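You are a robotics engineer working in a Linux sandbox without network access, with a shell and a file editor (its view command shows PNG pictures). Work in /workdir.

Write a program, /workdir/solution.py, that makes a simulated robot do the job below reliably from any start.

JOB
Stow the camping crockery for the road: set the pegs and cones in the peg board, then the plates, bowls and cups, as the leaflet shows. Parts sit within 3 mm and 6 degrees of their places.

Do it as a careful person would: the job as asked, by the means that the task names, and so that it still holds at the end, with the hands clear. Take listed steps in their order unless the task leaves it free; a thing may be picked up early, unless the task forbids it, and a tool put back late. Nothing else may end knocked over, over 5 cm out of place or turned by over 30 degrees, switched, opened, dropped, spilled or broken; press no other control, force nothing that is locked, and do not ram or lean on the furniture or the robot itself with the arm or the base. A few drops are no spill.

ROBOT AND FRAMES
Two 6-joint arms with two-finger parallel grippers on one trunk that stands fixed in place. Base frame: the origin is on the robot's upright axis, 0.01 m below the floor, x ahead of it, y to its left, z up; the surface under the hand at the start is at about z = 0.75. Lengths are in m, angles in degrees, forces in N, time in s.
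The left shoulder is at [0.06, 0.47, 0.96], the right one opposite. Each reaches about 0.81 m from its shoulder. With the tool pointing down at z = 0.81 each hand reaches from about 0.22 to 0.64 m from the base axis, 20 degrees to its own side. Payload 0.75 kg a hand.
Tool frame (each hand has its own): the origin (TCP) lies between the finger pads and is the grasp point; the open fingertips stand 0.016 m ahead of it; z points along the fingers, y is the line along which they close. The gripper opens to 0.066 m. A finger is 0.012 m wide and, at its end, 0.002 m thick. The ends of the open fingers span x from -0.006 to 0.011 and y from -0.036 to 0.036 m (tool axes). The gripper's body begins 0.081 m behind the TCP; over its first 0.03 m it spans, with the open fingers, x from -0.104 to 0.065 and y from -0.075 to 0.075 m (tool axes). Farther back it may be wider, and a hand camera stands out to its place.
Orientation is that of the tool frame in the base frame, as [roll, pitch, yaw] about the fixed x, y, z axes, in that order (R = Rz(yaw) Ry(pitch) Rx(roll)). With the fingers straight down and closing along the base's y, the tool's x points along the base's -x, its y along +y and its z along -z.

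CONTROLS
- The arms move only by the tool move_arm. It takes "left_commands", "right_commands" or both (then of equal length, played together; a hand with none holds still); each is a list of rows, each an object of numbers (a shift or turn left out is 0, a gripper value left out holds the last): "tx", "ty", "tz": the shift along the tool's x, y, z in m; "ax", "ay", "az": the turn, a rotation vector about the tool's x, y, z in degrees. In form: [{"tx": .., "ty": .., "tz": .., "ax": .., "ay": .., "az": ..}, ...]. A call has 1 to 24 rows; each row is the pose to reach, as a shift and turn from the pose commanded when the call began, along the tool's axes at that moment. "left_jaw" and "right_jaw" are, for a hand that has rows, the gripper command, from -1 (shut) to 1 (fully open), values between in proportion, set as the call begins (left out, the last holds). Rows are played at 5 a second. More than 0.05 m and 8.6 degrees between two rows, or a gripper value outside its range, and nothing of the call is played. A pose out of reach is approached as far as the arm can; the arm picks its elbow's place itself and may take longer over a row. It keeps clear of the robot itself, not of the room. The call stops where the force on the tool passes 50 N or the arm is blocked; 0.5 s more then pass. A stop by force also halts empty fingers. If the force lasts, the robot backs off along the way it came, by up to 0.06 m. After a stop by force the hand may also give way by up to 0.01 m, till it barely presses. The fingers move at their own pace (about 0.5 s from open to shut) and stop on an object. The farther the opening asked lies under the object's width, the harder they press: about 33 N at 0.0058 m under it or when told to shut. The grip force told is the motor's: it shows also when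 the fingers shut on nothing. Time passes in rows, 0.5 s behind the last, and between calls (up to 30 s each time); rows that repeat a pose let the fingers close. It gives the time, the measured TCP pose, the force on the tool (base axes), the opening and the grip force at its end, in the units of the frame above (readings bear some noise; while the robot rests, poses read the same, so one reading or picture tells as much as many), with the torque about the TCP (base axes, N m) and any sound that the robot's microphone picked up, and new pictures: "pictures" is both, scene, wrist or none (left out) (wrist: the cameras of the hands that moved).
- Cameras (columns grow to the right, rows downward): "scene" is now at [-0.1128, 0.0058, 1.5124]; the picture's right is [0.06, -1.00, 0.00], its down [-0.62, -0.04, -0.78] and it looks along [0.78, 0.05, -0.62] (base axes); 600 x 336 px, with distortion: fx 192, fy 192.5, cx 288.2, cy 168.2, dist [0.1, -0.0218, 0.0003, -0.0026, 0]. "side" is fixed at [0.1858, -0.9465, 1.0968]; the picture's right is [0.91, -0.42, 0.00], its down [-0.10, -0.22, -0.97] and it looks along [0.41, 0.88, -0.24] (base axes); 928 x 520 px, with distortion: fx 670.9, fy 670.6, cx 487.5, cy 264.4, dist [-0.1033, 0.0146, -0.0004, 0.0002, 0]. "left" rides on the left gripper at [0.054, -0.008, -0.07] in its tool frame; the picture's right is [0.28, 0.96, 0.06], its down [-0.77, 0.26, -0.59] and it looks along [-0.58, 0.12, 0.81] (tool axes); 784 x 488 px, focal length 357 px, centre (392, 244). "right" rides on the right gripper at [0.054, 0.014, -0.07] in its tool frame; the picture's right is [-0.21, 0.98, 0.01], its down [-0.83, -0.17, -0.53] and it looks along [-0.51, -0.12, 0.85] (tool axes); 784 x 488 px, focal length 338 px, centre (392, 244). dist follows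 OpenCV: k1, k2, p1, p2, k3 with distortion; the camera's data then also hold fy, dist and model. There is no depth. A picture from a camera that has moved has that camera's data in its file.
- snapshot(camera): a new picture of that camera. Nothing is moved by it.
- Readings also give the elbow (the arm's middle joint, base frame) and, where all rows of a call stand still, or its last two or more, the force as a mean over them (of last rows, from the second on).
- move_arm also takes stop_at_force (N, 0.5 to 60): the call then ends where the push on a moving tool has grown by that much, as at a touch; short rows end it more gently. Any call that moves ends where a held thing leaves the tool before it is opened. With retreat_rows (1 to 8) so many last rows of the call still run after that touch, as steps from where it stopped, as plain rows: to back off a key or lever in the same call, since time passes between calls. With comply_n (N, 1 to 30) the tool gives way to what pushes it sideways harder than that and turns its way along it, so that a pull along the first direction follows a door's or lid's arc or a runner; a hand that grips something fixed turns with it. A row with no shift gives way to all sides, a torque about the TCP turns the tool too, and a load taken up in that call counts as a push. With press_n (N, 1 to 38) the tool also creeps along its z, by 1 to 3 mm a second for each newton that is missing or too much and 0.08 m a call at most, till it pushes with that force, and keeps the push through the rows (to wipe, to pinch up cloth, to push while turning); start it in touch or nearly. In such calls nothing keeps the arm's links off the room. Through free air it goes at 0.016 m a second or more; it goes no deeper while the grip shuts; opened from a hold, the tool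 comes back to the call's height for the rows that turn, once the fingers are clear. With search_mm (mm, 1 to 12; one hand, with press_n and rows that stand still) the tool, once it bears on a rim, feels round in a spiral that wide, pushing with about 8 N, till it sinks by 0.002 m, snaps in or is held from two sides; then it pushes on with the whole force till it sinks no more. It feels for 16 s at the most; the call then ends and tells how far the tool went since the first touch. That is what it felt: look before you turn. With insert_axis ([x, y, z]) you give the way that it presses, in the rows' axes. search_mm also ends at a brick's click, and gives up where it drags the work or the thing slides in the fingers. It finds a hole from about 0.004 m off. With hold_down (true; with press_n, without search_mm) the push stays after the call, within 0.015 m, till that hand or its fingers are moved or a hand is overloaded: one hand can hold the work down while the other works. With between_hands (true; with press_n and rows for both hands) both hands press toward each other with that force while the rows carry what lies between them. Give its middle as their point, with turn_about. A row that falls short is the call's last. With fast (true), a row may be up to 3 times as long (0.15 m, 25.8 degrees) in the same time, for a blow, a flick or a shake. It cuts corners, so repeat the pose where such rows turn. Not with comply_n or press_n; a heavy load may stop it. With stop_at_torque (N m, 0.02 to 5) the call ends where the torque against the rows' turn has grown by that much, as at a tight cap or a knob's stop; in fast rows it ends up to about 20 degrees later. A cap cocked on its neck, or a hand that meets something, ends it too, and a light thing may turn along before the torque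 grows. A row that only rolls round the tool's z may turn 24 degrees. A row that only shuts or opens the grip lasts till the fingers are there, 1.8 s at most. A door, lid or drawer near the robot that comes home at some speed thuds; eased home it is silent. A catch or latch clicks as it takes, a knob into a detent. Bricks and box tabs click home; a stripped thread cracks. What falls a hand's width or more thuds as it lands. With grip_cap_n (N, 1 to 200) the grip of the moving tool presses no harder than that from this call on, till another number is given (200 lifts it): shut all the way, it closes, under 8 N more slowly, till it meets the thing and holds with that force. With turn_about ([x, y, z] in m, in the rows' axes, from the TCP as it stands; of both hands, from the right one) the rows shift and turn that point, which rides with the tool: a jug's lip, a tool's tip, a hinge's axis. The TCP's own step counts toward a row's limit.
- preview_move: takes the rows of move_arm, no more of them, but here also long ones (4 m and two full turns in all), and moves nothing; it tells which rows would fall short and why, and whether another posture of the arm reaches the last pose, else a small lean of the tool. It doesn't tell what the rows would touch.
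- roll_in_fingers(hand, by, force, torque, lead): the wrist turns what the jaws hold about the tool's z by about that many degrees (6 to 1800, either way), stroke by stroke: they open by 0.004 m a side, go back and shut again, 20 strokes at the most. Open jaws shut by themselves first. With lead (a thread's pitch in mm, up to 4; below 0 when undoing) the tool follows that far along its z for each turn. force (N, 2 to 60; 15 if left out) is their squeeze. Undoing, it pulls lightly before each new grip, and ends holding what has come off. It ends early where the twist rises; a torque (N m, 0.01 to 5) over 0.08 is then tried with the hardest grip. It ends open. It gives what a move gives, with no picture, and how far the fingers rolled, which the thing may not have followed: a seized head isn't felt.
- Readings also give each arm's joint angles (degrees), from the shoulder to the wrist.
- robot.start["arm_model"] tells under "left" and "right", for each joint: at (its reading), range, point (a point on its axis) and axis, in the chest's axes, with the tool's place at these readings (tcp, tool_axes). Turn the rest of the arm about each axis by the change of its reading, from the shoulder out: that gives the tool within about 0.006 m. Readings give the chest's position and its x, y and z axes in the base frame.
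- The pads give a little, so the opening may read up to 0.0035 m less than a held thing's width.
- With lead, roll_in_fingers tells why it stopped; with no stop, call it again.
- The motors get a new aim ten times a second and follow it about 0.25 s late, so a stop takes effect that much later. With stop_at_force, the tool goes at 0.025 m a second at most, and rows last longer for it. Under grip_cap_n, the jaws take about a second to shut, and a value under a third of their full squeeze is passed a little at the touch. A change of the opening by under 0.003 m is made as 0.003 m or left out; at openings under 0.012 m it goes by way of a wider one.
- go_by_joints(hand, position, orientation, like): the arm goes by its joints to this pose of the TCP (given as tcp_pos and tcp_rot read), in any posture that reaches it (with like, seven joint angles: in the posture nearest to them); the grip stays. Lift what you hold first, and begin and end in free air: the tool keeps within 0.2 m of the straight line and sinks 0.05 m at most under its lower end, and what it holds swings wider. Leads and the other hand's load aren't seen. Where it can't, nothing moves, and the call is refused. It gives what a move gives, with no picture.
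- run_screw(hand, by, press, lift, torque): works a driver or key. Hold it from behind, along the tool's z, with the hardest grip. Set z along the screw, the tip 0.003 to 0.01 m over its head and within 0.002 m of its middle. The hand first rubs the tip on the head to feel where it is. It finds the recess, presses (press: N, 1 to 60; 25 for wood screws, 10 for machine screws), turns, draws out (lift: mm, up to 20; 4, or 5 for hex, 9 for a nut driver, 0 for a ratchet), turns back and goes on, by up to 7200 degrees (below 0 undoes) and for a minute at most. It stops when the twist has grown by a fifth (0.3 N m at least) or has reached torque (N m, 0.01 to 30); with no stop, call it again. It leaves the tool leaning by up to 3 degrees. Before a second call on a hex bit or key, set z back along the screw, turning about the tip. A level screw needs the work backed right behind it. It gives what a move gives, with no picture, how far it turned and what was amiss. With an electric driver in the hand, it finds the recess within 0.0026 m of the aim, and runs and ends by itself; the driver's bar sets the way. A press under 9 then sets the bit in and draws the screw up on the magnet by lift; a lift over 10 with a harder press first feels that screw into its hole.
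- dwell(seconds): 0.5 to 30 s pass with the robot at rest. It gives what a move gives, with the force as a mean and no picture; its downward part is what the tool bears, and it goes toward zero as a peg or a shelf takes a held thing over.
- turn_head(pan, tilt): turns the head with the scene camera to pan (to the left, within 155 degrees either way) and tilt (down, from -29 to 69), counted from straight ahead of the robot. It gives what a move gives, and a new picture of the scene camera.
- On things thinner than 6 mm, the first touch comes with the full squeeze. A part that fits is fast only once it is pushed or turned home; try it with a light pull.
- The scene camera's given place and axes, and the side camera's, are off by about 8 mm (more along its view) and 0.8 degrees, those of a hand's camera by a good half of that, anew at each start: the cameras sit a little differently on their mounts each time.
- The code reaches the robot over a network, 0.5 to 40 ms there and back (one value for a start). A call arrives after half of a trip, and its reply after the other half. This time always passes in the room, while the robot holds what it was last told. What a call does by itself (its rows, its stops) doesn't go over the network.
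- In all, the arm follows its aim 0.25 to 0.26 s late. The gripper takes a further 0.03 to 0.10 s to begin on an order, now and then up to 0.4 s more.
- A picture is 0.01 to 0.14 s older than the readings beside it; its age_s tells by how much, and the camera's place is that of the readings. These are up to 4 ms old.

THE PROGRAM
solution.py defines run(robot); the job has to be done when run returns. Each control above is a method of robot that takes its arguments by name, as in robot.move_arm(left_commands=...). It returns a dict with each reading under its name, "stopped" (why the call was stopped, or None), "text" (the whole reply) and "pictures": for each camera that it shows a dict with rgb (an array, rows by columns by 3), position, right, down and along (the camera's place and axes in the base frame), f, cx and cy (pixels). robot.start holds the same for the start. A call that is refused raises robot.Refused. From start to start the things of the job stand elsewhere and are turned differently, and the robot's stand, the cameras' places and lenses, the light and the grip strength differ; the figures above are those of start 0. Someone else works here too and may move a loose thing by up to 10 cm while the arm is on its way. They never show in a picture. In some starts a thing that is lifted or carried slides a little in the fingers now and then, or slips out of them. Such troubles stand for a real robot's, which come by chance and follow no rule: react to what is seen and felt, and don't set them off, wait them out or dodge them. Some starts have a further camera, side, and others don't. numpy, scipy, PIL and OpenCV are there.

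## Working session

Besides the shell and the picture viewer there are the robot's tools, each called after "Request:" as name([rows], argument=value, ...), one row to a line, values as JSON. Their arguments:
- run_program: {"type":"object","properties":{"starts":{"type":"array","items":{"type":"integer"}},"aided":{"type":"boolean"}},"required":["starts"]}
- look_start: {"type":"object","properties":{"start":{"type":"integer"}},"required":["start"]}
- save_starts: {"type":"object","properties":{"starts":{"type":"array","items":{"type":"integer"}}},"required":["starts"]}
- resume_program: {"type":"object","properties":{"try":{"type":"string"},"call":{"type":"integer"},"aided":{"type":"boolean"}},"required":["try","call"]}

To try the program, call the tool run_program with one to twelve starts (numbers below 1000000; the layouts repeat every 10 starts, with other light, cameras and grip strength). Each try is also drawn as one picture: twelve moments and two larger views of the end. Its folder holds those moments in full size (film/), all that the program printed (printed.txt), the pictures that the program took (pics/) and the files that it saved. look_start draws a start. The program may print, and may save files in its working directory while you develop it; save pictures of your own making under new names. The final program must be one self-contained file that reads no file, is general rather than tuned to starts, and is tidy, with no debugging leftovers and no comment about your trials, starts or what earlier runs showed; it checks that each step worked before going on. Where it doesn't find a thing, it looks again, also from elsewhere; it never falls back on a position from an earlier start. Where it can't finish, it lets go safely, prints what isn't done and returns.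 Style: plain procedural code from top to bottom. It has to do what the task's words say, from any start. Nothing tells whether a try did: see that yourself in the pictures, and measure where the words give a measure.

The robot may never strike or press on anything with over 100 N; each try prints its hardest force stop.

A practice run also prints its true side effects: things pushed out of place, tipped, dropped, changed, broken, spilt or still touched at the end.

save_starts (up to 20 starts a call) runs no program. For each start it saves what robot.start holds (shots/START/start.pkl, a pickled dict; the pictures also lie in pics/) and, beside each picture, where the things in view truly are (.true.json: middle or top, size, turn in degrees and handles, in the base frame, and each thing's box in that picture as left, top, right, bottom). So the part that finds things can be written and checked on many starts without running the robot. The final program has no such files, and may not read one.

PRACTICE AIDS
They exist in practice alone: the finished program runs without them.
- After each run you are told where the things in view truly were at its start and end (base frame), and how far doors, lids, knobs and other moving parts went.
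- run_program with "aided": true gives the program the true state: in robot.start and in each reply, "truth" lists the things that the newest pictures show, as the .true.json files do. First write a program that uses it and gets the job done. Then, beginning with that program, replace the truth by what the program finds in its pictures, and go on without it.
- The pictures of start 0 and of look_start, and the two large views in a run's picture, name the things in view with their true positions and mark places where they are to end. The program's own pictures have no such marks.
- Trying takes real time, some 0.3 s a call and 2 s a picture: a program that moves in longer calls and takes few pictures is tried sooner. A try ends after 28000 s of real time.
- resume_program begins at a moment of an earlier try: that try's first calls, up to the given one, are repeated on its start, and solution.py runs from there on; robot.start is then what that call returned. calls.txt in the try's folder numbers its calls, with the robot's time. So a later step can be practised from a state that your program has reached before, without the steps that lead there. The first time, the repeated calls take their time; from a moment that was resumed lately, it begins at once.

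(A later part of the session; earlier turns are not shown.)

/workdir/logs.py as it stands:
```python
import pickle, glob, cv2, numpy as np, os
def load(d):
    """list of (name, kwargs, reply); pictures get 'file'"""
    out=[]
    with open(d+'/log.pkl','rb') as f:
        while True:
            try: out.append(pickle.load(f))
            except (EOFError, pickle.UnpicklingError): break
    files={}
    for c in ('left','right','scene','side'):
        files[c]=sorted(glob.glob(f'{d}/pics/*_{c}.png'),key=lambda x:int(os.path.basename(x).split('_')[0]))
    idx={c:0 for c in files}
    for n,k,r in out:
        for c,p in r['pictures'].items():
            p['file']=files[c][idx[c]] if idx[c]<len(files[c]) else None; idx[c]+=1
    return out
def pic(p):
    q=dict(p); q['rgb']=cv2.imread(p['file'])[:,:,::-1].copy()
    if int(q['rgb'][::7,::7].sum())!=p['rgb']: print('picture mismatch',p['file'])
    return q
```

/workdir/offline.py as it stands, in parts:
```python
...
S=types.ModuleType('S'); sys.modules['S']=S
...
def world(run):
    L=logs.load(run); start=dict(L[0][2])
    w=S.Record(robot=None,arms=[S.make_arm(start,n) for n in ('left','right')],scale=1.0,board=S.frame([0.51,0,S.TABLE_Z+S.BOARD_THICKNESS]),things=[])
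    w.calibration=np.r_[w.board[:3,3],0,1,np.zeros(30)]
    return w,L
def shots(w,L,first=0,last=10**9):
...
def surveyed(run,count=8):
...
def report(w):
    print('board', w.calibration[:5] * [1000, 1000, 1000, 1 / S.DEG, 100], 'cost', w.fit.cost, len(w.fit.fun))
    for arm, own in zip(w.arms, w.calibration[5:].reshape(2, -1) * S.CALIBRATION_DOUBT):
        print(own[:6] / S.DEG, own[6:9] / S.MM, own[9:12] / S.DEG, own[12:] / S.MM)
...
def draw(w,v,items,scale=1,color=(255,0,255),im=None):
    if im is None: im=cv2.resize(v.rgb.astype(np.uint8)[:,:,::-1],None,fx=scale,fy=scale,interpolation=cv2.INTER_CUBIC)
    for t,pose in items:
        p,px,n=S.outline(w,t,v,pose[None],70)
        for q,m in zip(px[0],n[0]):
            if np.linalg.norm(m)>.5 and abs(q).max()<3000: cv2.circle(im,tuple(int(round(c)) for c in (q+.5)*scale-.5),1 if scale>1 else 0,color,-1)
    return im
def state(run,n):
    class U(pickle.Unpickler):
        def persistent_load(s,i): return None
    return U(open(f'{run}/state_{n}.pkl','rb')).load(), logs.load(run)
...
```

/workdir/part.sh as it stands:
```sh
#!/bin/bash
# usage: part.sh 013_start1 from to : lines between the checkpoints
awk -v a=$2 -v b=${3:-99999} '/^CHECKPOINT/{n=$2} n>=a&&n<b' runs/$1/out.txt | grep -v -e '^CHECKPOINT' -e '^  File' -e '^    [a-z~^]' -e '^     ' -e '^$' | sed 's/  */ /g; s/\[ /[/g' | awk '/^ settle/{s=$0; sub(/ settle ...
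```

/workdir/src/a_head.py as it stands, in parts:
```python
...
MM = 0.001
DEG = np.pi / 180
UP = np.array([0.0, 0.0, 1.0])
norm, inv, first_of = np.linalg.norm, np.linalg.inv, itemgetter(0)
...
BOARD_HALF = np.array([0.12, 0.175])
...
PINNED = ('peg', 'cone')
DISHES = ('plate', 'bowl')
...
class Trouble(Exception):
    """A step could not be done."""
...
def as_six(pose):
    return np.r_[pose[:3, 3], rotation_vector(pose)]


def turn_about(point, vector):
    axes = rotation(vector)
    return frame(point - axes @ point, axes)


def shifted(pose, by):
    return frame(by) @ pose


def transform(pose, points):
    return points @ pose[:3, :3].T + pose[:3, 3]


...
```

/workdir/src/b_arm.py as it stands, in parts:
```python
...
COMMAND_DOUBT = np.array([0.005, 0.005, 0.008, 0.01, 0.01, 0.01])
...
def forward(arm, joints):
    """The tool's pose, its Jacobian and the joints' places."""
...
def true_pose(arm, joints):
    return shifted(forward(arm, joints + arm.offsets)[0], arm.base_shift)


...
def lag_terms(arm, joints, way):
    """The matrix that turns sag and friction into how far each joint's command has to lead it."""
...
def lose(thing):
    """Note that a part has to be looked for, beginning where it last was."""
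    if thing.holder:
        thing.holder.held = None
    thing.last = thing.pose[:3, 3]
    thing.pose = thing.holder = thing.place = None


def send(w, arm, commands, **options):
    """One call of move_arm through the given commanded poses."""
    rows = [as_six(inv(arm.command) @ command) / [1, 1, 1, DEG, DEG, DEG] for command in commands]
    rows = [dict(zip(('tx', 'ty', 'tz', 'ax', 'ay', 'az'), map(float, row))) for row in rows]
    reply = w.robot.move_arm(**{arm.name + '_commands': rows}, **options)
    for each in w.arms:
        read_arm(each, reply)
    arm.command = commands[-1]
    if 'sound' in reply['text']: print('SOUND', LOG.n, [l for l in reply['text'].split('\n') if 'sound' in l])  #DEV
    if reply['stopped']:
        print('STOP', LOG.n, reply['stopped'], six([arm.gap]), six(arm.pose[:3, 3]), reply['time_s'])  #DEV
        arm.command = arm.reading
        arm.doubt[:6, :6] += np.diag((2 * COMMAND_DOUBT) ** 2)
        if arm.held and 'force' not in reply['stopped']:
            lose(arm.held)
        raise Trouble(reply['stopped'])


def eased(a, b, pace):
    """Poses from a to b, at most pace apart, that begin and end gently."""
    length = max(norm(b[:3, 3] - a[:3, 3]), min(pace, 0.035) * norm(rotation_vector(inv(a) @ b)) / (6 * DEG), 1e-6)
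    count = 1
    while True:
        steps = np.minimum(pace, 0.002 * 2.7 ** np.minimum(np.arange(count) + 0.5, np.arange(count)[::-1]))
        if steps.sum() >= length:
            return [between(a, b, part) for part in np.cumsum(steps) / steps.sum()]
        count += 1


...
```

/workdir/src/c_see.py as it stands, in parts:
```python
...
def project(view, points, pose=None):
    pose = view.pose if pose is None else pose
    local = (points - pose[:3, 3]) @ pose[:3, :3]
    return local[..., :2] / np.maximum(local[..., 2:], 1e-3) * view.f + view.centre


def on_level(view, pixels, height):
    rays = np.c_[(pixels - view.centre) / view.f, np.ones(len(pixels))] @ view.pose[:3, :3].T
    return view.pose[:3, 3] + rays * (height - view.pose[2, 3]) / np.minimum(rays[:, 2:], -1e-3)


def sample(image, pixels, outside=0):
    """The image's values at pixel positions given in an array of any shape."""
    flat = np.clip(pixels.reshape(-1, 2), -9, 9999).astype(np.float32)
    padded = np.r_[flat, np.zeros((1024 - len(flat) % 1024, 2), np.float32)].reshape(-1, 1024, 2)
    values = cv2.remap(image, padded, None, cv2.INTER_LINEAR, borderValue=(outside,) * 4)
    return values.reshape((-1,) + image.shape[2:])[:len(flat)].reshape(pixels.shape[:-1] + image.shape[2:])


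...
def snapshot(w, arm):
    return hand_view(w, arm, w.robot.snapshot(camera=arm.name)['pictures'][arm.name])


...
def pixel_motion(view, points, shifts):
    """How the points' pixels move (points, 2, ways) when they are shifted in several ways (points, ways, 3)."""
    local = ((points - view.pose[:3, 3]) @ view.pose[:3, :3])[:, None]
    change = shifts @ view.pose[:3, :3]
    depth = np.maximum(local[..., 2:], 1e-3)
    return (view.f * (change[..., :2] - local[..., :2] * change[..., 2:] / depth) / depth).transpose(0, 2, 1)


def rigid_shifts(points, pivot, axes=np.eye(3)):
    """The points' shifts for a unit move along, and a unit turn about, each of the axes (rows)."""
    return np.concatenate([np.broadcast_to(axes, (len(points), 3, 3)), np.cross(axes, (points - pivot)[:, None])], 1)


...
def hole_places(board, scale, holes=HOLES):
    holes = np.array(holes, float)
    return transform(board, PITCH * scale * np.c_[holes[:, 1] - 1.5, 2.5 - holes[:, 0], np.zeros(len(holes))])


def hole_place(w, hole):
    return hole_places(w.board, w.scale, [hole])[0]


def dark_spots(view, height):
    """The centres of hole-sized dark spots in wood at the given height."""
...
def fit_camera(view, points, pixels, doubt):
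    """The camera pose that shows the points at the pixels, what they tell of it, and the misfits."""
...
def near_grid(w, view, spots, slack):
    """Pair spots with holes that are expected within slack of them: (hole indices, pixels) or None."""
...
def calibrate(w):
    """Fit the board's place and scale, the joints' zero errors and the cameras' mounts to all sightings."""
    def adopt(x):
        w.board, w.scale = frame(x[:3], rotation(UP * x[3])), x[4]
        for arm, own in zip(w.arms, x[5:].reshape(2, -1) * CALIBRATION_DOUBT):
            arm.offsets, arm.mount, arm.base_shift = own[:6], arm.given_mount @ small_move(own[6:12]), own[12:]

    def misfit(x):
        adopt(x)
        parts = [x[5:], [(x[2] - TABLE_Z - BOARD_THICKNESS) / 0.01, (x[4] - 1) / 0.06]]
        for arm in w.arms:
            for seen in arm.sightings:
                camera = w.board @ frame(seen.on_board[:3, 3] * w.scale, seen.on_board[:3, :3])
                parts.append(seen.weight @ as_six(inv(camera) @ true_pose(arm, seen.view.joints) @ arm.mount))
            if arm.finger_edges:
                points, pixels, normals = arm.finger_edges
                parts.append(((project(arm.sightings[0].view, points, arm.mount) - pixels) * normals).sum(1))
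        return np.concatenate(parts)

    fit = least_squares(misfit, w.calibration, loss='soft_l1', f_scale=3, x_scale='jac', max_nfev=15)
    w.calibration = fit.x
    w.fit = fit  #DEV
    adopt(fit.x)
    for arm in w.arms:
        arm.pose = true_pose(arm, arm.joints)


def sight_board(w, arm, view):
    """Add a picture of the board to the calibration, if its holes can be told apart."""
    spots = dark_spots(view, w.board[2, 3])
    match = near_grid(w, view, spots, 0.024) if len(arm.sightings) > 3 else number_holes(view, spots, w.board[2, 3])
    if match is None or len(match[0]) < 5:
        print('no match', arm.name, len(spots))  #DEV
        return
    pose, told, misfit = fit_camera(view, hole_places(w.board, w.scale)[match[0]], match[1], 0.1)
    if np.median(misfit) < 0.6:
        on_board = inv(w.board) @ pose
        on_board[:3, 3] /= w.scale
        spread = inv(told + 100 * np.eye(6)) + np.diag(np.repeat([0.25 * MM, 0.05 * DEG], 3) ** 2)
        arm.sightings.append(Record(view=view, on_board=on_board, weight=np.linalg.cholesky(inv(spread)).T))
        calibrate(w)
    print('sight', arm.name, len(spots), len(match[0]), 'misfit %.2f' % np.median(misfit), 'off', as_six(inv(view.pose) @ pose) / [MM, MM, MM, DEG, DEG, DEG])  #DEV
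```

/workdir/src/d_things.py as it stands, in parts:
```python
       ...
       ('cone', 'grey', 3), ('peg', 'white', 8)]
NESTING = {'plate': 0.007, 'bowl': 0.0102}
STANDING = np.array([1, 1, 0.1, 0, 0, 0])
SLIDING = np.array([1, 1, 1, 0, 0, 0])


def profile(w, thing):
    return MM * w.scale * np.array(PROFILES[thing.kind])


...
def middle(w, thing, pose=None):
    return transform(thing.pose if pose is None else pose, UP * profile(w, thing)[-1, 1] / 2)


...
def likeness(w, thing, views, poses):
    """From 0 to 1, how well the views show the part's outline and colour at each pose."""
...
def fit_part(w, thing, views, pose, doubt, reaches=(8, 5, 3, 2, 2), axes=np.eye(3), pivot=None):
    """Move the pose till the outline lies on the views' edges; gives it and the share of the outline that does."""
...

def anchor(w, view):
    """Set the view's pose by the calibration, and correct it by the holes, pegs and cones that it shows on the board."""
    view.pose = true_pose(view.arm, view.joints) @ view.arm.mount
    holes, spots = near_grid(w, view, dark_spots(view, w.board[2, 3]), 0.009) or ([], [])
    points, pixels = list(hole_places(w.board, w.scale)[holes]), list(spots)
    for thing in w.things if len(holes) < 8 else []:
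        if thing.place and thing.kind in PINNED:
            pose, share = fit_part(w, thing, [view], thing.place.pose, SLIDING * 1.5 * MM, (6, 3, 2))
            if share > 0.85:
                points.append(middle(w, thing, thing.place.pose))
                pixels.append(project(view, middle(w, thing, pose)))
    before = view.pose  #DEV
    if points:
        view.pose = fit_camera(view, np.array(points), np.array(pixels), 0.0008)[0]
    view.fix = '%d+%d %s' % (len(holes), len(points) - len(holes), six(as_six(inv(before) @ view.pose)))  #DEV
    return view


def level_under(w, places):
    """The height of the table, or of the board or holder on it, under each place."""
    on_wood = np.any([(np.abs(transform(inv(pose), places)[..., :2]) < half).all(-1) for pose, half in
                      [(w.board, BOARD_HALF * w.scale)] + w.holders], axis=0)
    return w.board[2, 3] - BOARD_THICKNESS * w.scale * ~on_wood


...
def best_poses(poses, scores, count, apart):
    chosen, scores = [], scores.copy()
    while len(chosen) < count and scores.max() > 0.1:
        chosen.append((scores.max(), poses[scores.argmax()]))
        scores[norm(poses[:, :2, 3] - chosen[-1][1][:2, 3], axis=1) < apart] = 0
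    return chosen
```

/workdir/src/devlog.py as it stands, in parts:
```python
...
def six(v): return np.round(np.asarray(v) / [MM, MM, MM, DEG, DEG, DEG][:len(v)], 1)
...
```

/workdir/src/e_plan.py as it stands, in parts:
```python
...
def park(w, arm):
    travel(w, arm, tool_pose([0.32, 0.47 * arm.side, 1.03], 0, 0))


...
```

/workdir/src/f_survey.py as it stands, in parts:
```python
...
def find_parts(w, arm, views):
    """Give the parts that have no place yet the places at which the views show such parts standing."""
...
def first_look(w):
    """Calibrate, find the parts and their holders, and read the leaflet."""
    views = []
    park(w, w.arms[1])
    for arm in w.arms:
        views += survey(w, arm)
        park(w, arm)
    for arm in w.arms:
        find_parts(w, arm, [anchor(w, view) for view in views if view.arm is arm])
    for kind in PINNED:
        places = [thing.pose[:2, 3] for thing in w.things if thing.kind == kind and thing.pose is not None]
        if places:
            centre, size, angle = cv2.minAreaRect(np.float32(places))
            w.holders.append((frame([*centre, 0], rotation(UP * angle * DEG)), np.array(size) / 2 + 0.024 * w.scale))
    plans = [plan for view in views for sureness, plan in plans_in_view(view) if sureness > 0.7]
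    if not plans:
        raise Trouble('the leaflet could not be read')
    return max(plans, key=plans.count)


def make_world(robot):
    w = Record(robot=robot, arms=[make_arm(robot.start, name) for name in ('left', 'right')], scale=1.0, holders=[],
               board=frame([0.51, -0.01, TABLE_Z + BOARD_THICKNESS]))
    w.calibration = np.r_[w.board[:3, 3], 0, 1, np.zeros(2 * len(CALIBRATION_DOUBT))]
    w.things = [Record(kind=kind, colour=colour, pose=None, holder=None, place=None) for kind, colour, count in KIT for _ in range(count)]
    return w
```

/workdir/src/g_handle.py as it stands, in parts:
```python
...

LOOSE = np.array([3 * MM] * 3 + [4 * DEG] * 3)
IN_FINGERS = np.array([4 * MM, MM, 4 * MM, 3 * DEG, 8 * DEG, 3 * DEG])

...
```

View /workdir/v/a.png

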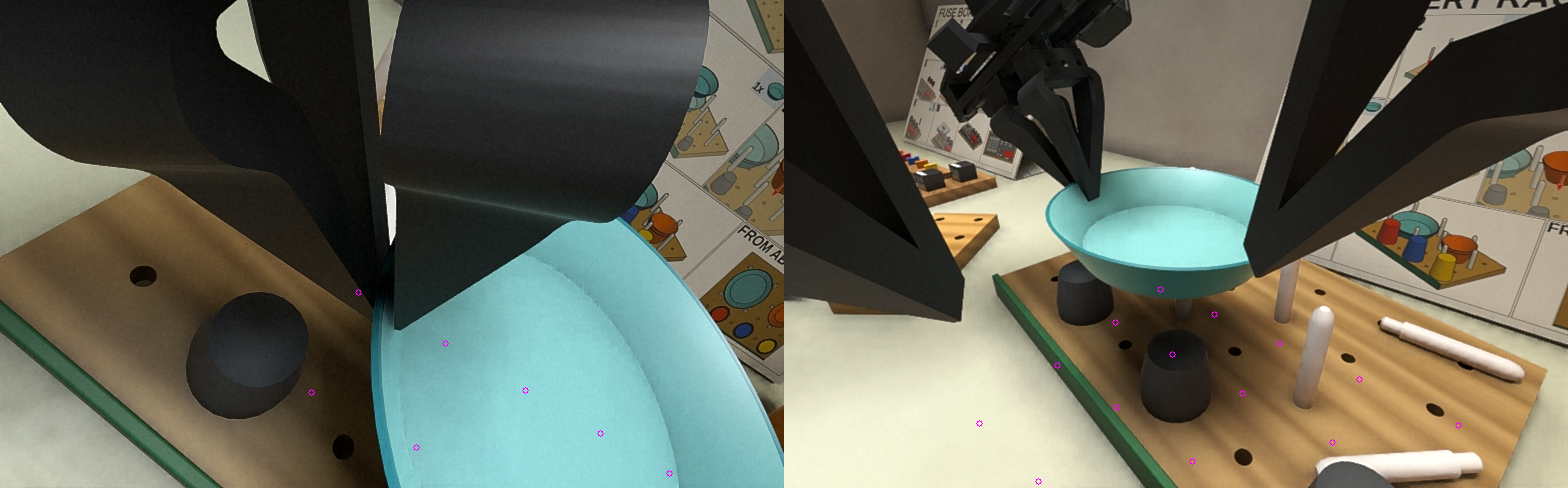

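```bash
cd /workdir && cp -r src src_013 && python3 - <<'E'
import re
def sub(f,a,b):
    s=open(f).read(); assert s.count(a)==1,(f,a,s.count(a)); open(f,'w').write(s.replace(a,b))
def cut(f,a,b,new):
    s=open(f).read(); i=s.index(a); j=s.index(b,i) if b else len(s); open(f,'w').write(s[:i]+new+s[j:])
open('ed.py','w').write('''def sub(f,a,b):
    s=open(f).read(); assert s.count(a)==1,(f,a,s.count(a)); open(f,'w').write(s.replace(a,b))
def cut(f,a,b,new):
    s=open(f).read(); i=s.index(a); j=s.index(b,i) if b else len(s); open(f,'w').write(s[:i]+new+s[j:])
''')
cut('src/b_arm.py',"    if reply['stopped']:","\n\ndef eased",'''    dropped = arm.held and arm.gap < 0.4 * arm.held_gap
    if reply['stopped'] or 'out of reach' in reply['text']:
        print('STOP', LOG.n, reply['stopped'], [v for k, v in reply.items() if 'reach' in k], six([arm.gap]), six(arm.pose[:3, 3]), reply['time_s'])  #DEV
        leading = forward(arm, arm.joints + lag_terms(arm, arm.joints, arm.way) @ arm.lag)[0]
        arm.command = arm.reading if reply['stopped'] else leading
        arm.doubt[:6, :6] += np.diag((2 * COMMAND_DOUBT) ** 2)
    elif not dropped:
        return
    if dropped:
        lose(arm.held)
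    raise Trouble('it slipped out of the fingers' if dropped else reply['stopped'] or 'the arm did not get there')
''')

cut('src/d_things.py','def anchor(w, view):','\n\ndef level_under','''def landmarks(w, view):
    """The holes, pegs and cones that a view shows on the board: their places in the board's frame, and their pixels."""
    holes, spots = near_grid(w, view, dark_spots(view, w.board[2, 3]), 0.011) or ([], [])
    points, pixels = list(hole_places(w.board, w.scale)[holes]), list(spots)
    for thing in w.things if len(holes) < 8 else []:
        if thing.place and thing.kind in PINNED:
            pose, share = fit_part(w, thing, [view], thing.place.pose, SLIDING * 1.5 * MM, (6, 3, 2))
            if share > 0.85:
                points.append(middle(w, thing, thing.place.pose))
                pixels.append(project(view, middle(w, thing, pose)))
    view.fix = '%d+%d' % (len(holes), len(points) - len(holes))  #DEV
    return transform(inv(w.board), np.reshape(points, (-1, 3))), np.reshape(pixels, (-1, 2))


def lies_over(pose, half, places):
    return (np.abs(transform(inv(pose), places)[..., :2]) < half).all(-1)


def move_board(w, motion):
    """The board lies loose: take its places and what is on it along when it has moved."""
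    for thing in w.things:
        if thing.pose is not None and not thing.holder and lies_over(w.board, BOARD_HALF * w.scale, thing.pose[:3, 3]):
            thing.pose = motion @ thing.pose
    for place in w.places + w.spare_holes:
        place.pose = motion @ place.pose
    w.board = motion @ w.board


def anchored(w, views):
    """Let the board follow what the views show of it, then correct each view's pose by the board."""
    for view in views:
        view.pose = true_pose(view.arm, view.joints) @ view.arm.mount
    sighted = [(view, points, pixels) for view in views for points, pixels in [landmarks(w, view)] if len(points)]
    told, pull = np.diag(np.array([0.9 * MM, 0.9 * MM, 0.2 * DEG]) ** -2), np.zeros(3)
    for view, points, pixels in sighted:
        places = transform(w.board, points)
        slopes = pixel_motion(view, places, rigid_shifts(places, w.board[:3, 3])[:, [0, 1, 5]])
        weight = 1 / (1.5 + len(points))
        told += weight * np.einsum('nai,naj->ij', slopes, slopes)
        pull += weight * np.einsum('nai,na->i', slopes, pixels - project(view, places))
    x, y, turn = np.linalg.solve(told, pull)
    move_board(w, shifted(turn_about(w.board[:3, 3], UP * turn), [x, y, 0]))
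    for view, points, pixels in sighted:
        before = view.pose  #DEV
        view.pose = fit_camera(view, transform(w.board, points), pixels, 0.0008)[0]
        c = transform(w.board, points).mean(0); view.fix += str(six(transform(view.pose @ inv(before), c) - c))  #DEV
    return views


def both_views(w):
    return anchored(w, [snapshot(w, arm) for arm in w.arms])
''')
cut('src/d_things.py','    on_wood = np.any(','    return w.board[2, 3] - BOARD','''    on_wood = np.any([lies_over(pose, half, places) for pose, half in [(w.board, BOARD_HALF * w.scale)] + w.holders], axis=0)
''')
sub('src/f_survey.py',"find_parts(w, arm, [anchor(w, view) for view in views if view.arm is arm])","find_parts(w, arm, [view for view in views if view.arm is arm])")
sub('src/f_survey.py',"        park(w, arm)\n    for arm in w.arms:","        park(w, arm)\n    anchored(w, views)\n    for arm in w.arms:")
sub('src/f_survey.py',"scale=1.0, holders=[],\n               board=","scale=1.0, holders=[],\n               places=[], spare_holes=[], board=")
sub('src/c_see.py',"""        arm.sightings.append(Record(view=view""","""        if not any(each.sightings for each in w.arms):
            w.calibration[:4] = as_six(view.pose @ inv(on_board))[[0, 1, 2, 5]]
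        arm.sightings.append(Record(view=view""")
sub('src/c_see.py','max_nfev=15','max_nfev=40')
E
sed -i 's/things=\[\])/things=[],places=[],spare_holes=[],holders=[])/' offline.py
python3 - <<'E'
import os; os.chdir('/workdir')
from offline import *
w,L,V=surveyed('runs/013_start3'); report(w)
E
```

```text
sight left 17 16 misfit 0.09 off [-23.6  -28.99 -62.33   0.2   -0.05   0.23]
sight left 19 19 misfit 0.08 off [ 2.19 -0.43  1.44  0.07 -0.04 -0.15]
sight left 17 17 misfit 0.07 off [ 0.36  0.7  -0.59  0.06  0.05 -0.06]
sight left 21 21 misfit 0.07 off [ 0.22 -1.32  0.16 -0.18 -0.08  0.01]
sight left 20 20 misfit 0.10 off [ 0.16  1.74  0.31  0.01 -0.02 -0.03]
sight left 9 6 misfit 0.08 off [ 0.87 -2.44  0.31 -0.52 -0.11 -0.24]
sight left 10 10 misfit 0.07 off [ 1.15 -2.29  0.05 -0.38 -0.33 -0.36]
sight left 11 11 misfit 0.11 off [ 0.    0.94 -0.37 -0.05 -0.09 -0.11]
board [550.52  31.91 766.35   0.37  92.94] cost 75.92533469451008 116
[ 0.   -0.08  0.4   0.32  0.05  0.08] [ 1.09 -0.48 -1.4 ] [-0.2   0.07 -0.1 ] [0.   0.   0.07]
[ 0. -0. -0. -0. -0. -0.] [-0. -0. -0.] [ 0. -0.  0.] [-0.  0.  0.]
```

```bash
cd /workdir && for s in 1 12; do n=$(grep 'CHECKPOINT' runs/013_start$s/out.txt | tail -1 | cut -d' ' -f2); ./part.sh 013_start$s $n | cut -c1-210 | head -10; done
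```

```text
CARRY 404 teal (1, 2) left direct cost 1.1 from [534.8 32.9 773.7] tilt 28 cpu 0.4
 before grip 408 [0.2 -1.5 -0.5 0. 0.2 0. ] 0.95 0.31s[-0.2 -0.5 0.9]
 shut 410 [6.1] 21.1 [1.4 -0.2 1.2 -0.3 0.1 0.1]
 held 413 [0.5 1.2 -0.8 2.4 -1.1 0.5] 0.89 0.46 0+0 [0. -0. 0. 0. 0. 0.] 0+6 [0.9 0. 0.4 -0.1 0. -0.1] [6.1]
 at [-4.1 3.5 4.4] lean 1.3 [-inf]s[-4.1 3.1 1.2]s[8.7 -0.5 6. ]s[8.6 -0.5 5.7]s[3.7 1.2 1.4] d[0.] [2.8 1.4] [4.6] d[0.] [2.5 1.4] [4.3] d[0.] [2.3 1.6] [4.3]
 held 422 [-1.1 3.3 5.3 -0.5 -2.4 -0.6] 0.40 0.06 0+0 [0. 0. 0. 0. -0. 0.] 0+0 [-0. 0. 0. 0. 0. 0.] [10.3]
 at [6.2 2.1 -2.5] lean 2.4 [-inf]s[5.7 2. -5.6]s[1. 3.5 -1.8]s[1.2 3.2 -0.4]s[2.4 3. -0. ] d[0.] [3.2 2.5] [2.4] d[0.] [3.3 3.1] [0.1]
 held 430 [0.4 -2.8 -4.6 0.2 -11.4 0.2] 0.37 0.10 0+0 [0. 0. 0. -0. -0. 0.] 0+0 [-0. 0. 0. 0. 0. 0.] [8.9]
 at [14.4 3.5 7.1] lean 10.1 [-inf]s[12. 3.5 3.7]s[5.6 4.3 5.3]s[4.4 4.2 4.5]s[5. 1.9 4.5] d[0.] [3.8 0.4] [6.8] d[0.] [3.5 0. ] [6.8] d[0.] [3.3 -0.2] [6.9]

CARRY 396 teal (1, 2) left direct cost 1.2 from [551.8 45.6 766.8] tilt 29 cpu 0.4
 before grip 399 [0.2 0.1 0.2 0. -0. 0. ] 0.98 0.33s[-0. 1. -0.1]
 shut 401 [5.9] 32.4 [0.4 0.5 0.2 0.2 -0.1 0.1]
 held 403 [0.3 0.7 0.1 1.8 -0. -0.1] 0.85 0.46 0+2 [0.1 -0.5 -0.6 -0. 0.1 -0.2] 0+7 [0.2 0.1 -0. -0. -0. -0.1] [5.9]
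 at [3.6 4.8 2.8] lean 2.2 [-inf]s[3.2 4.6 -0.3]s[3.9 1.8 1.9]s[3.4 1.2 2. ]s[1.3 1.3 1.8] d[0.] [2.7 -0.4] [2.9] d[0.] [1.9 -1.5] [3.4] d[0.] [0.7 -0.4] [2.9]
 held 412 [0.5 -0.4 0. 0.1 -0.2 0.3] 0.89 0.49 0+1 [-0. -0.1 -0. 0. -0. 0. ] 0+7 [0.4 -0.1 -0.2 -0.1 -0. -0.1] [5.9]
 at [0.1 -0.8 3.2] lean 0.5 [-inf]s[-0. -0.7 0.1] d[0.] [0.1 -0.7] [2.8] d[0.] [0.5 -0.9] [3.3] d[0.] [0.8 -1.2] [3.2]
 held 417 [0.1 -0.2 -0.1 -0. 0.1 0. ] 0.91 0.50 0+1 [-0.1 -0.3 -0.2 0. -0. 0. ] 0+7 [0.5 -0.1 -0.2 -0.1 0. -0.1] [5.9]
 at [0.6 -1.5 3.3] lean 0.3 [-inf]s[0.6 -1.4 0.2]s[-0.3 -1.1 0.8]s[-0.5 -1.2 0.7]s[-0.4 -1.2 0.6] d[0.] [-0.4 -1.1] [3.3] d[0.] [1.4 -1.8] [3.] d[0.] [1.8 -2.1] [3.3]
```

```bash
cd /workdir && python3 - <<'E'
from ed import *
open('src/d_things.py','a').write('''

def coarser(view, factor):
    rgb, clear = (cv2.resize(image, None, fx=1 / factor, fy=1 / factor, interpolation=cv2.INTER_AREA) for image in (view.rgb, view.clear))
    return Record(rgb=rgb, clear=clear, pose=view.pose, f=view.f / factor, centre=(view.centre + 0.5) / factor - 0.5, maps={})


def resting_poses(w, thing, places):
    """A pose in which the part may stand or lie, with its middle over each of the places."""
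    shape, count = profile(w, thing), len(places)
    tilts, headings = w.random.choice(RESTING_TILTS[thing.kind], count) * DEG, w.random.uniform(0, 2 * np.pi, count)
    poses = np.tile(np.eye(4), (count, 1, 1))
    poses[:, :3, :3] = Rotation.from_euler('ZY', np.c_[headings, tilts]).as_matrix()
    poses[:, :2, 3] = places[:, :2] - poses[:, :2, 2] * shape[-1, 1] / 2
    poses[:, 2, 3] = level_under(w, places) + (np.c_[np.sin(tilts), -np.cos(tilts)] @ shape.T).max(1)
    return poses


def jiggled(w, thing, poses, size):
    shape = profile(w, thing)
    moves = np.tile(np.eye(4), (len(poses), 1, 1))
    moves[:, :3, :3] = Rotation.from_rotvec(w.random.normal(0, size / norm(shape[-1] * [1, 0.5]), (len(poses), 3))).as_matrix()
    moves[:, :3, 3] = w.random.normal(0, size, (len(poses), 3)) + (UP - moves[:, :3, 2]) * shape[-1, 1] / 2
    return poses @ moves


def is_another(w, thing, poses):
    """Which of the poses are those of a like part that is known."""
    known = np.reshape([middle(w, other) for other in w.things if other.colour == thing.colour and other.pose is not None], (-1, 3))
    middles = poses[:, :3, 3] + poses[:, :3, 2] * profile(w, thing)[-1, 1] / 2
    return (norm(middles[:, None] - known, axis=2) < (0.004 if thing.kind in DISHES else 0.012)).any(1)


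def search(w, thing, views, centre, reach):
    """Seek a part in any attitude round a place, from coarse to fine; gives its pose or None."""
    poses = resting_poses(w, thing, centre + w.random.uniform(-reach, reach, (30000, 3)))
    for factor in (4, 4, 3, 2, 2, 1, 1):
        shown = [coarser(view, min(factor, 2) if thing.kind == 'peg' else factor) for view in views]
        scores = np.concatenate([likeness(w, thing, shown, some) for some in np.array_split(poses, 10)]) * ~is_another(w, thing, poses)
        best = np.reshape([pose for _, pose in best_poses(poses, scores, 12 * factor, 0.006)], (-1, 4, 4))
        if not len(best):
            return None
        poses = np.r_[best, jiggled(w, thing, np.repeat(best, 120, 0), factor * 0.8 * MM)]
    for pose in best:
        pose, share = fit_part(w, thing, views, pose, LOOSE, (5, 3, 2, 2))
        score = likeness(w, thing, views, pose[None])[0]
        print('  search', thing.colour, six(middle(w, thing, pose) - centre), pose[:3, 2], '%.2f %.2f' % (score, share), is_another(w, thing, pose[None]))  #DEV
        if share > 0.72 and score > 0.2 and not is_another(w, thing, pose[None])[0]:
            return pose
    return None
''')
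sub('src/d_things.py',"SLIDING = np.array([1, 1, 1, 0, 0, 0])\n","SLIDING = np.array([1, 1, 1, 0, 0, 0])\nLOOSE = np.array([3 * MM] * 3 + [4 * DEG] * 3)\n")
sub('src/d_things.py',"NESTING = {","RESTING_TILTS = {'peg': (0, 75, 90, 90, 105), 'cone': (0, 38, 101, 101, 180), 'plate': (0, 0, 12, 30),\n                 'bowl': (0, 0, 20, 70), 'cup': (0, 20, 95, 95)}\nNESTING = {")
sub('src/g_handle.py',"LOOSE = np.array([3 * MM] * 3 + [4 * DEG] * 3)\n","")
sub('src/f_survey.py',"places=[], spare_holes=[], board=","places=[], spare_holes=[], random=np.random.default_rng(0), board=")
E
cat > an22.py <<'E'
from offline import *
import time
def prep(run,n):
    w,L=state(run,n); w.random=np.random.default_rng(0); w.spare_holes=[]; return w,L
w,L=prep('runs/013_start7',400)
vs=list(shots(w,L,400,407)); print([v.n for v in vs])
t=[t for t in w.things if t.pose is None][0]
t0=time.time(); p=S.search(w,t,vs,t.last,.13); print(time.time()-t0)
w,L=prep('runs/013_start17',int(open('runs/013_start17/out.txt').read().split('CHECKPOINT ')[-1].split()[0]))
vs=list(shots(w,L,578,584)); print([v.n for v in vs])
t=[t for t in w.things if t.pose is None][0]
t0=time.time(); p=S.search(w,t,vs,t.last,.13); print(time.time()-t0)
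cv2.imwrite('v/a.png',np.hstack([draw(w,v,[(t,p)] if p is not None else [])[::-1,::-1] for v in vs[:2]]))
E
python3 an22.py
```

```text
[403, 405, 407]
  search teal [38.6 63.9 12.6] [-0. -0.  1.] 0.65 0.96 [False]
2.21681547164917
[580, 582, 584]
  search red [112.3  26.7  36.3] [ 0.95  0.1  -0.31] 0.46 0.56 [False]
  search red [105.1  26.3  39.5] [ 0.95  0.09 -0.31] 0.44 0.58 [False]
  search red [125.7  30.4  30.2] [ 0.95  0.1  -0.31] 0.00 0.52 [False]
  search red [118.1  26.4  34.9] [ 0.94  0.12 -0.31] 0.00 0.31 [False]
  search red [98.6 25.7 42.2] [ 0.95  0.1  -0.31] 0.36 0.58 [False]
  search red [87.5 24.5 47. ] [ 0.95  0.1  -0.31] 0.36 0.51 [False]
  search red [79.  24.4 50.5] [ 0.92  0.16 -0.35] 0.17 0.26 [False]
  search red [69.7 22.  55.9] [ 0.93  0.15 -0.34] 0.35 0.53 [False]
  search red [114.4  32.7  35.9] [ 0.93  0.02 -0.37] 0.00 0.35 [False]
  search red [93.7 24.9 44.5] [ 0.94  0.11 -0.31] 0.36 0.56 [False]
  search red [111.3  25.9  38.5] [ 0.92  0.18 -0.35] 0.37 0.31 [False]
  search red [99.4 24.5 43.2] [ 0.92  0.15 -0.35] 0.10 0.33 [False]
1.2696363925933838
```

View /workdir/v/a.png

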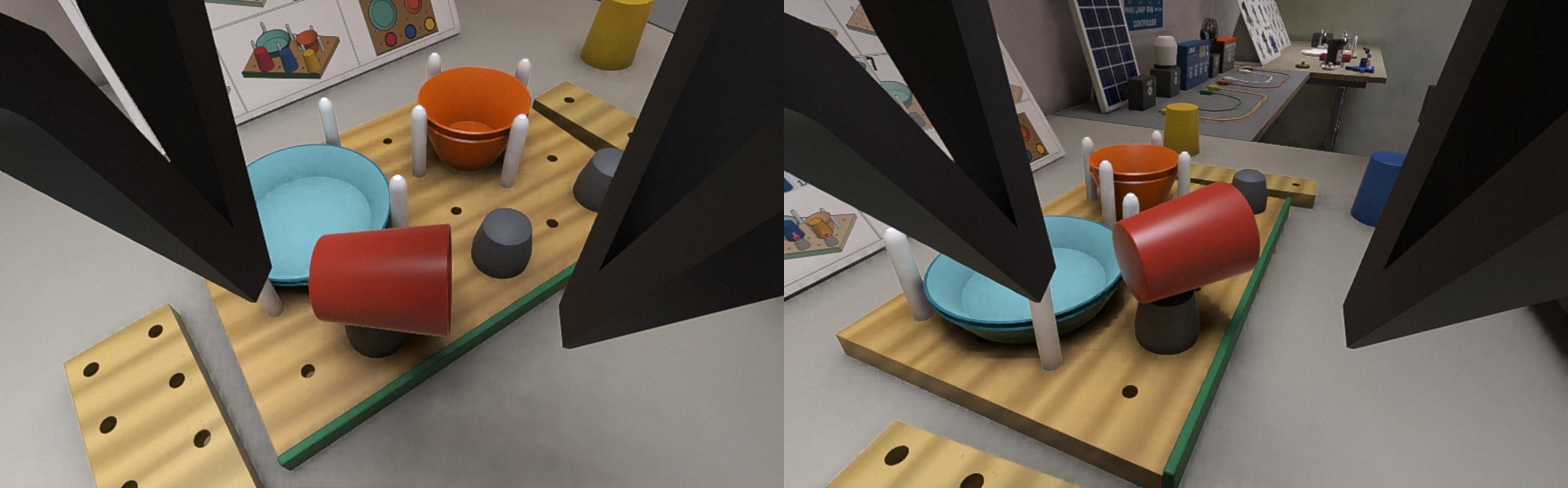

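```bash
cd /workdir && python3 - <<'E'
from ed import *
sub('src/d_things.py',"""        scores = np.concatenate([likeness(w, thing, shown, some) for some in np.array_split(poses, 10)]) * ~is_another(w, thing, poses)
        best = np.reshape([pose for _, pose in best_poses(poses, scores, 12 * factor, 0.006)], (-1, 4, 4))
""","""        scores = np.concatenate([sum(likeness(w, thing, [view], some) for view in shown) for some in np.array_split(poses, 10)])
        best = np.array([pose for _, pose in best_poses(poses, scores * ~is_another(w, thing, poses), 12 * factor, 0.006)])
""")
sub('src/d_things.py',"""    poses[:, 2, 3] = level_under(w, places) + (np.c_[np.sin(tilts), -np.cos(tilts)] @ shape.T).max(1)
""","""    lifts = 0.04 * w.random.random(count) ** 4
    poses[:, 2, 3] = level_under(w, places) + lifts + (np.c_[np.sin(tilts), -np.cos(tilts)] @ shape.T).max(1)
""")
E
cat >> an22.py <<'E'
w,L=prep('runs/013_start7',400)
vs=[v for v in shots(w,L,300,390)]
c=np.array([.56,-.2,.76])
print(S.six(w.board[:3,3]))
c=S.hole_place(w,(4.5,2.5))
vs=[v for v in vs if S.sample(v.clear,S.project(v,c[None]))[0]>.9]; print([(v.n,v.arm.name[0]) for v in vs])
E
python3 an22.py
```

```text
[403, 405, 407]
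  search teal [38.5 64.  12.7] [-0. -0.  1.] 0.65 0.97 [False]
2.2351884841918945
[580, 582, 584]
  search red [-1.2  1.  82. ] [ 0.69  0.72 -0.09] 0.64 0.93 [False]
1.6418142318725586
[518.3 -25.6 756.8]
[(325, 'l'), (334, 'l'), (338, 'l'), (351, 'l'), (352, 'r'), (359, 'l'), (363, 'l'), (364, 'r'), (367, 'r'), (373, 'l'), (381, 'l'), (385, 'l'), (386, 'r')]
```

```bash
cd /workdir && cat > an23.py <<'E'
from offline import *
import time
def prep(run,n):
    w,L=state(run,n); w.random=np.random.default_rng(0); w.spare_holes=[]; return w,L
w,L=prep('runs/013_start7',400)
vs=[v for v in shots(w,L,300,420) if v.n in (405,407,418)]
vs=[v for v in shots(w,L,400,490) if v.arm.name=='right'][:1]+[v for v in shots(w,L,400,490) if v.arm.name=='left'][:0]
c=S.on_level(vs[0],np.array([[784-(1450-784),488-350.]]),w.board[2,3])[0]
found=[]
for k in range(4):
    t=S.Record(kind='peg',colour='white',pose=None,holder=None,place=None)
    t0=time.time(); p=S.search(w,t,vs,c,.13); print(time.time()-t0)
    if p is None: break
    t.pose=p; w.things.append(t); found.append((t,p))
cv2.imwrite('v/a.png',np.hstack([draw(w,v,found)[::-1,::-1] for v in vs[:2]]))
E
python3 an23.py | tail -22
```

```text
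  search white [ 20.8 -21.8 -12.2] [ 0.49 -0.78 -0.39] 0.00 0.00 [False]
  search white [  6.3 -18.4  -3. ] [ 0.55 -0.72 -0.41] 0.00 0.00 [False]
  search white [ 13.4 -20.5  -8.3] [ 0.61 -0.64 -0.46] 0.00 0.33 [False]
  search white [ -3.  -10.5   3.5] [ 0.57 -0.69 -0.44] 0.00 0.00 [False]
  search white [ 1.7  6.9 26. ] [ 0.85  0.22 -0.48] 0.70 0.95 [False]
0.687091588973999
  search white [54.1  1.4 -7. ] [ 0.83  0.3  -0.46] 0.00 0.00 [False]
  search white [46.8 14.8  0.7] [ 0.86  0.09 -0.5 ] 0.33 1.00 [False]
0.6596591472625732
  search white [-9.4  5.9  8.8] [ 0.59 -0.68 -0.43] 0.00 0.00 [False]
  search white [-11.7   1.9  10.3] [ 0.66 -0.58 -0.49] 0.11 0.42 [False]
  search white [-4.5 -1.5  4.7] [ 0.51 -0.76 -0.41] 0.00 0.00 [False]
  search white [-17.9   4.9  14.5] [ 0.61 -0.65 -0.45] 0.08 0.00 [False]
  search white [-6.4 -4.7  5.9] [ 0.57 -0.69 -0.44] 0.00 0.00 [False]
  search white [-9.5 -6.2  7.9] [ 0.63 -0.61 -0.48] 0.00 0.42 [False]
  search white [ -8.7 -23.1   5.7] [ 0.66 -0.57 -0.49] 0.18 0.71 [False]
  search white [-20.7  -1.3  15.4] [ 0.67 -0.57 -0.49] 0.00 0.50 [False]
  search white [-13.8 -15.3   9.5] [ 0.6  -0.64 -0.47] 0.00 0.42 [False]
  search white [-14.9  -7.3  11.1] [ 0.68 -0.55 -0.5 ] 0.00 0.58 [False]
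  search white [-21.2  -8.6  15.3] [ 0.66 -0.56 -0.5 ] 0.00 0.50 [False]
  search white [ 18.  -17.1 -11. ] [ 0.24 -0.94 -0.24] 0.00 0.82 [False]
0.7373948097229004
```

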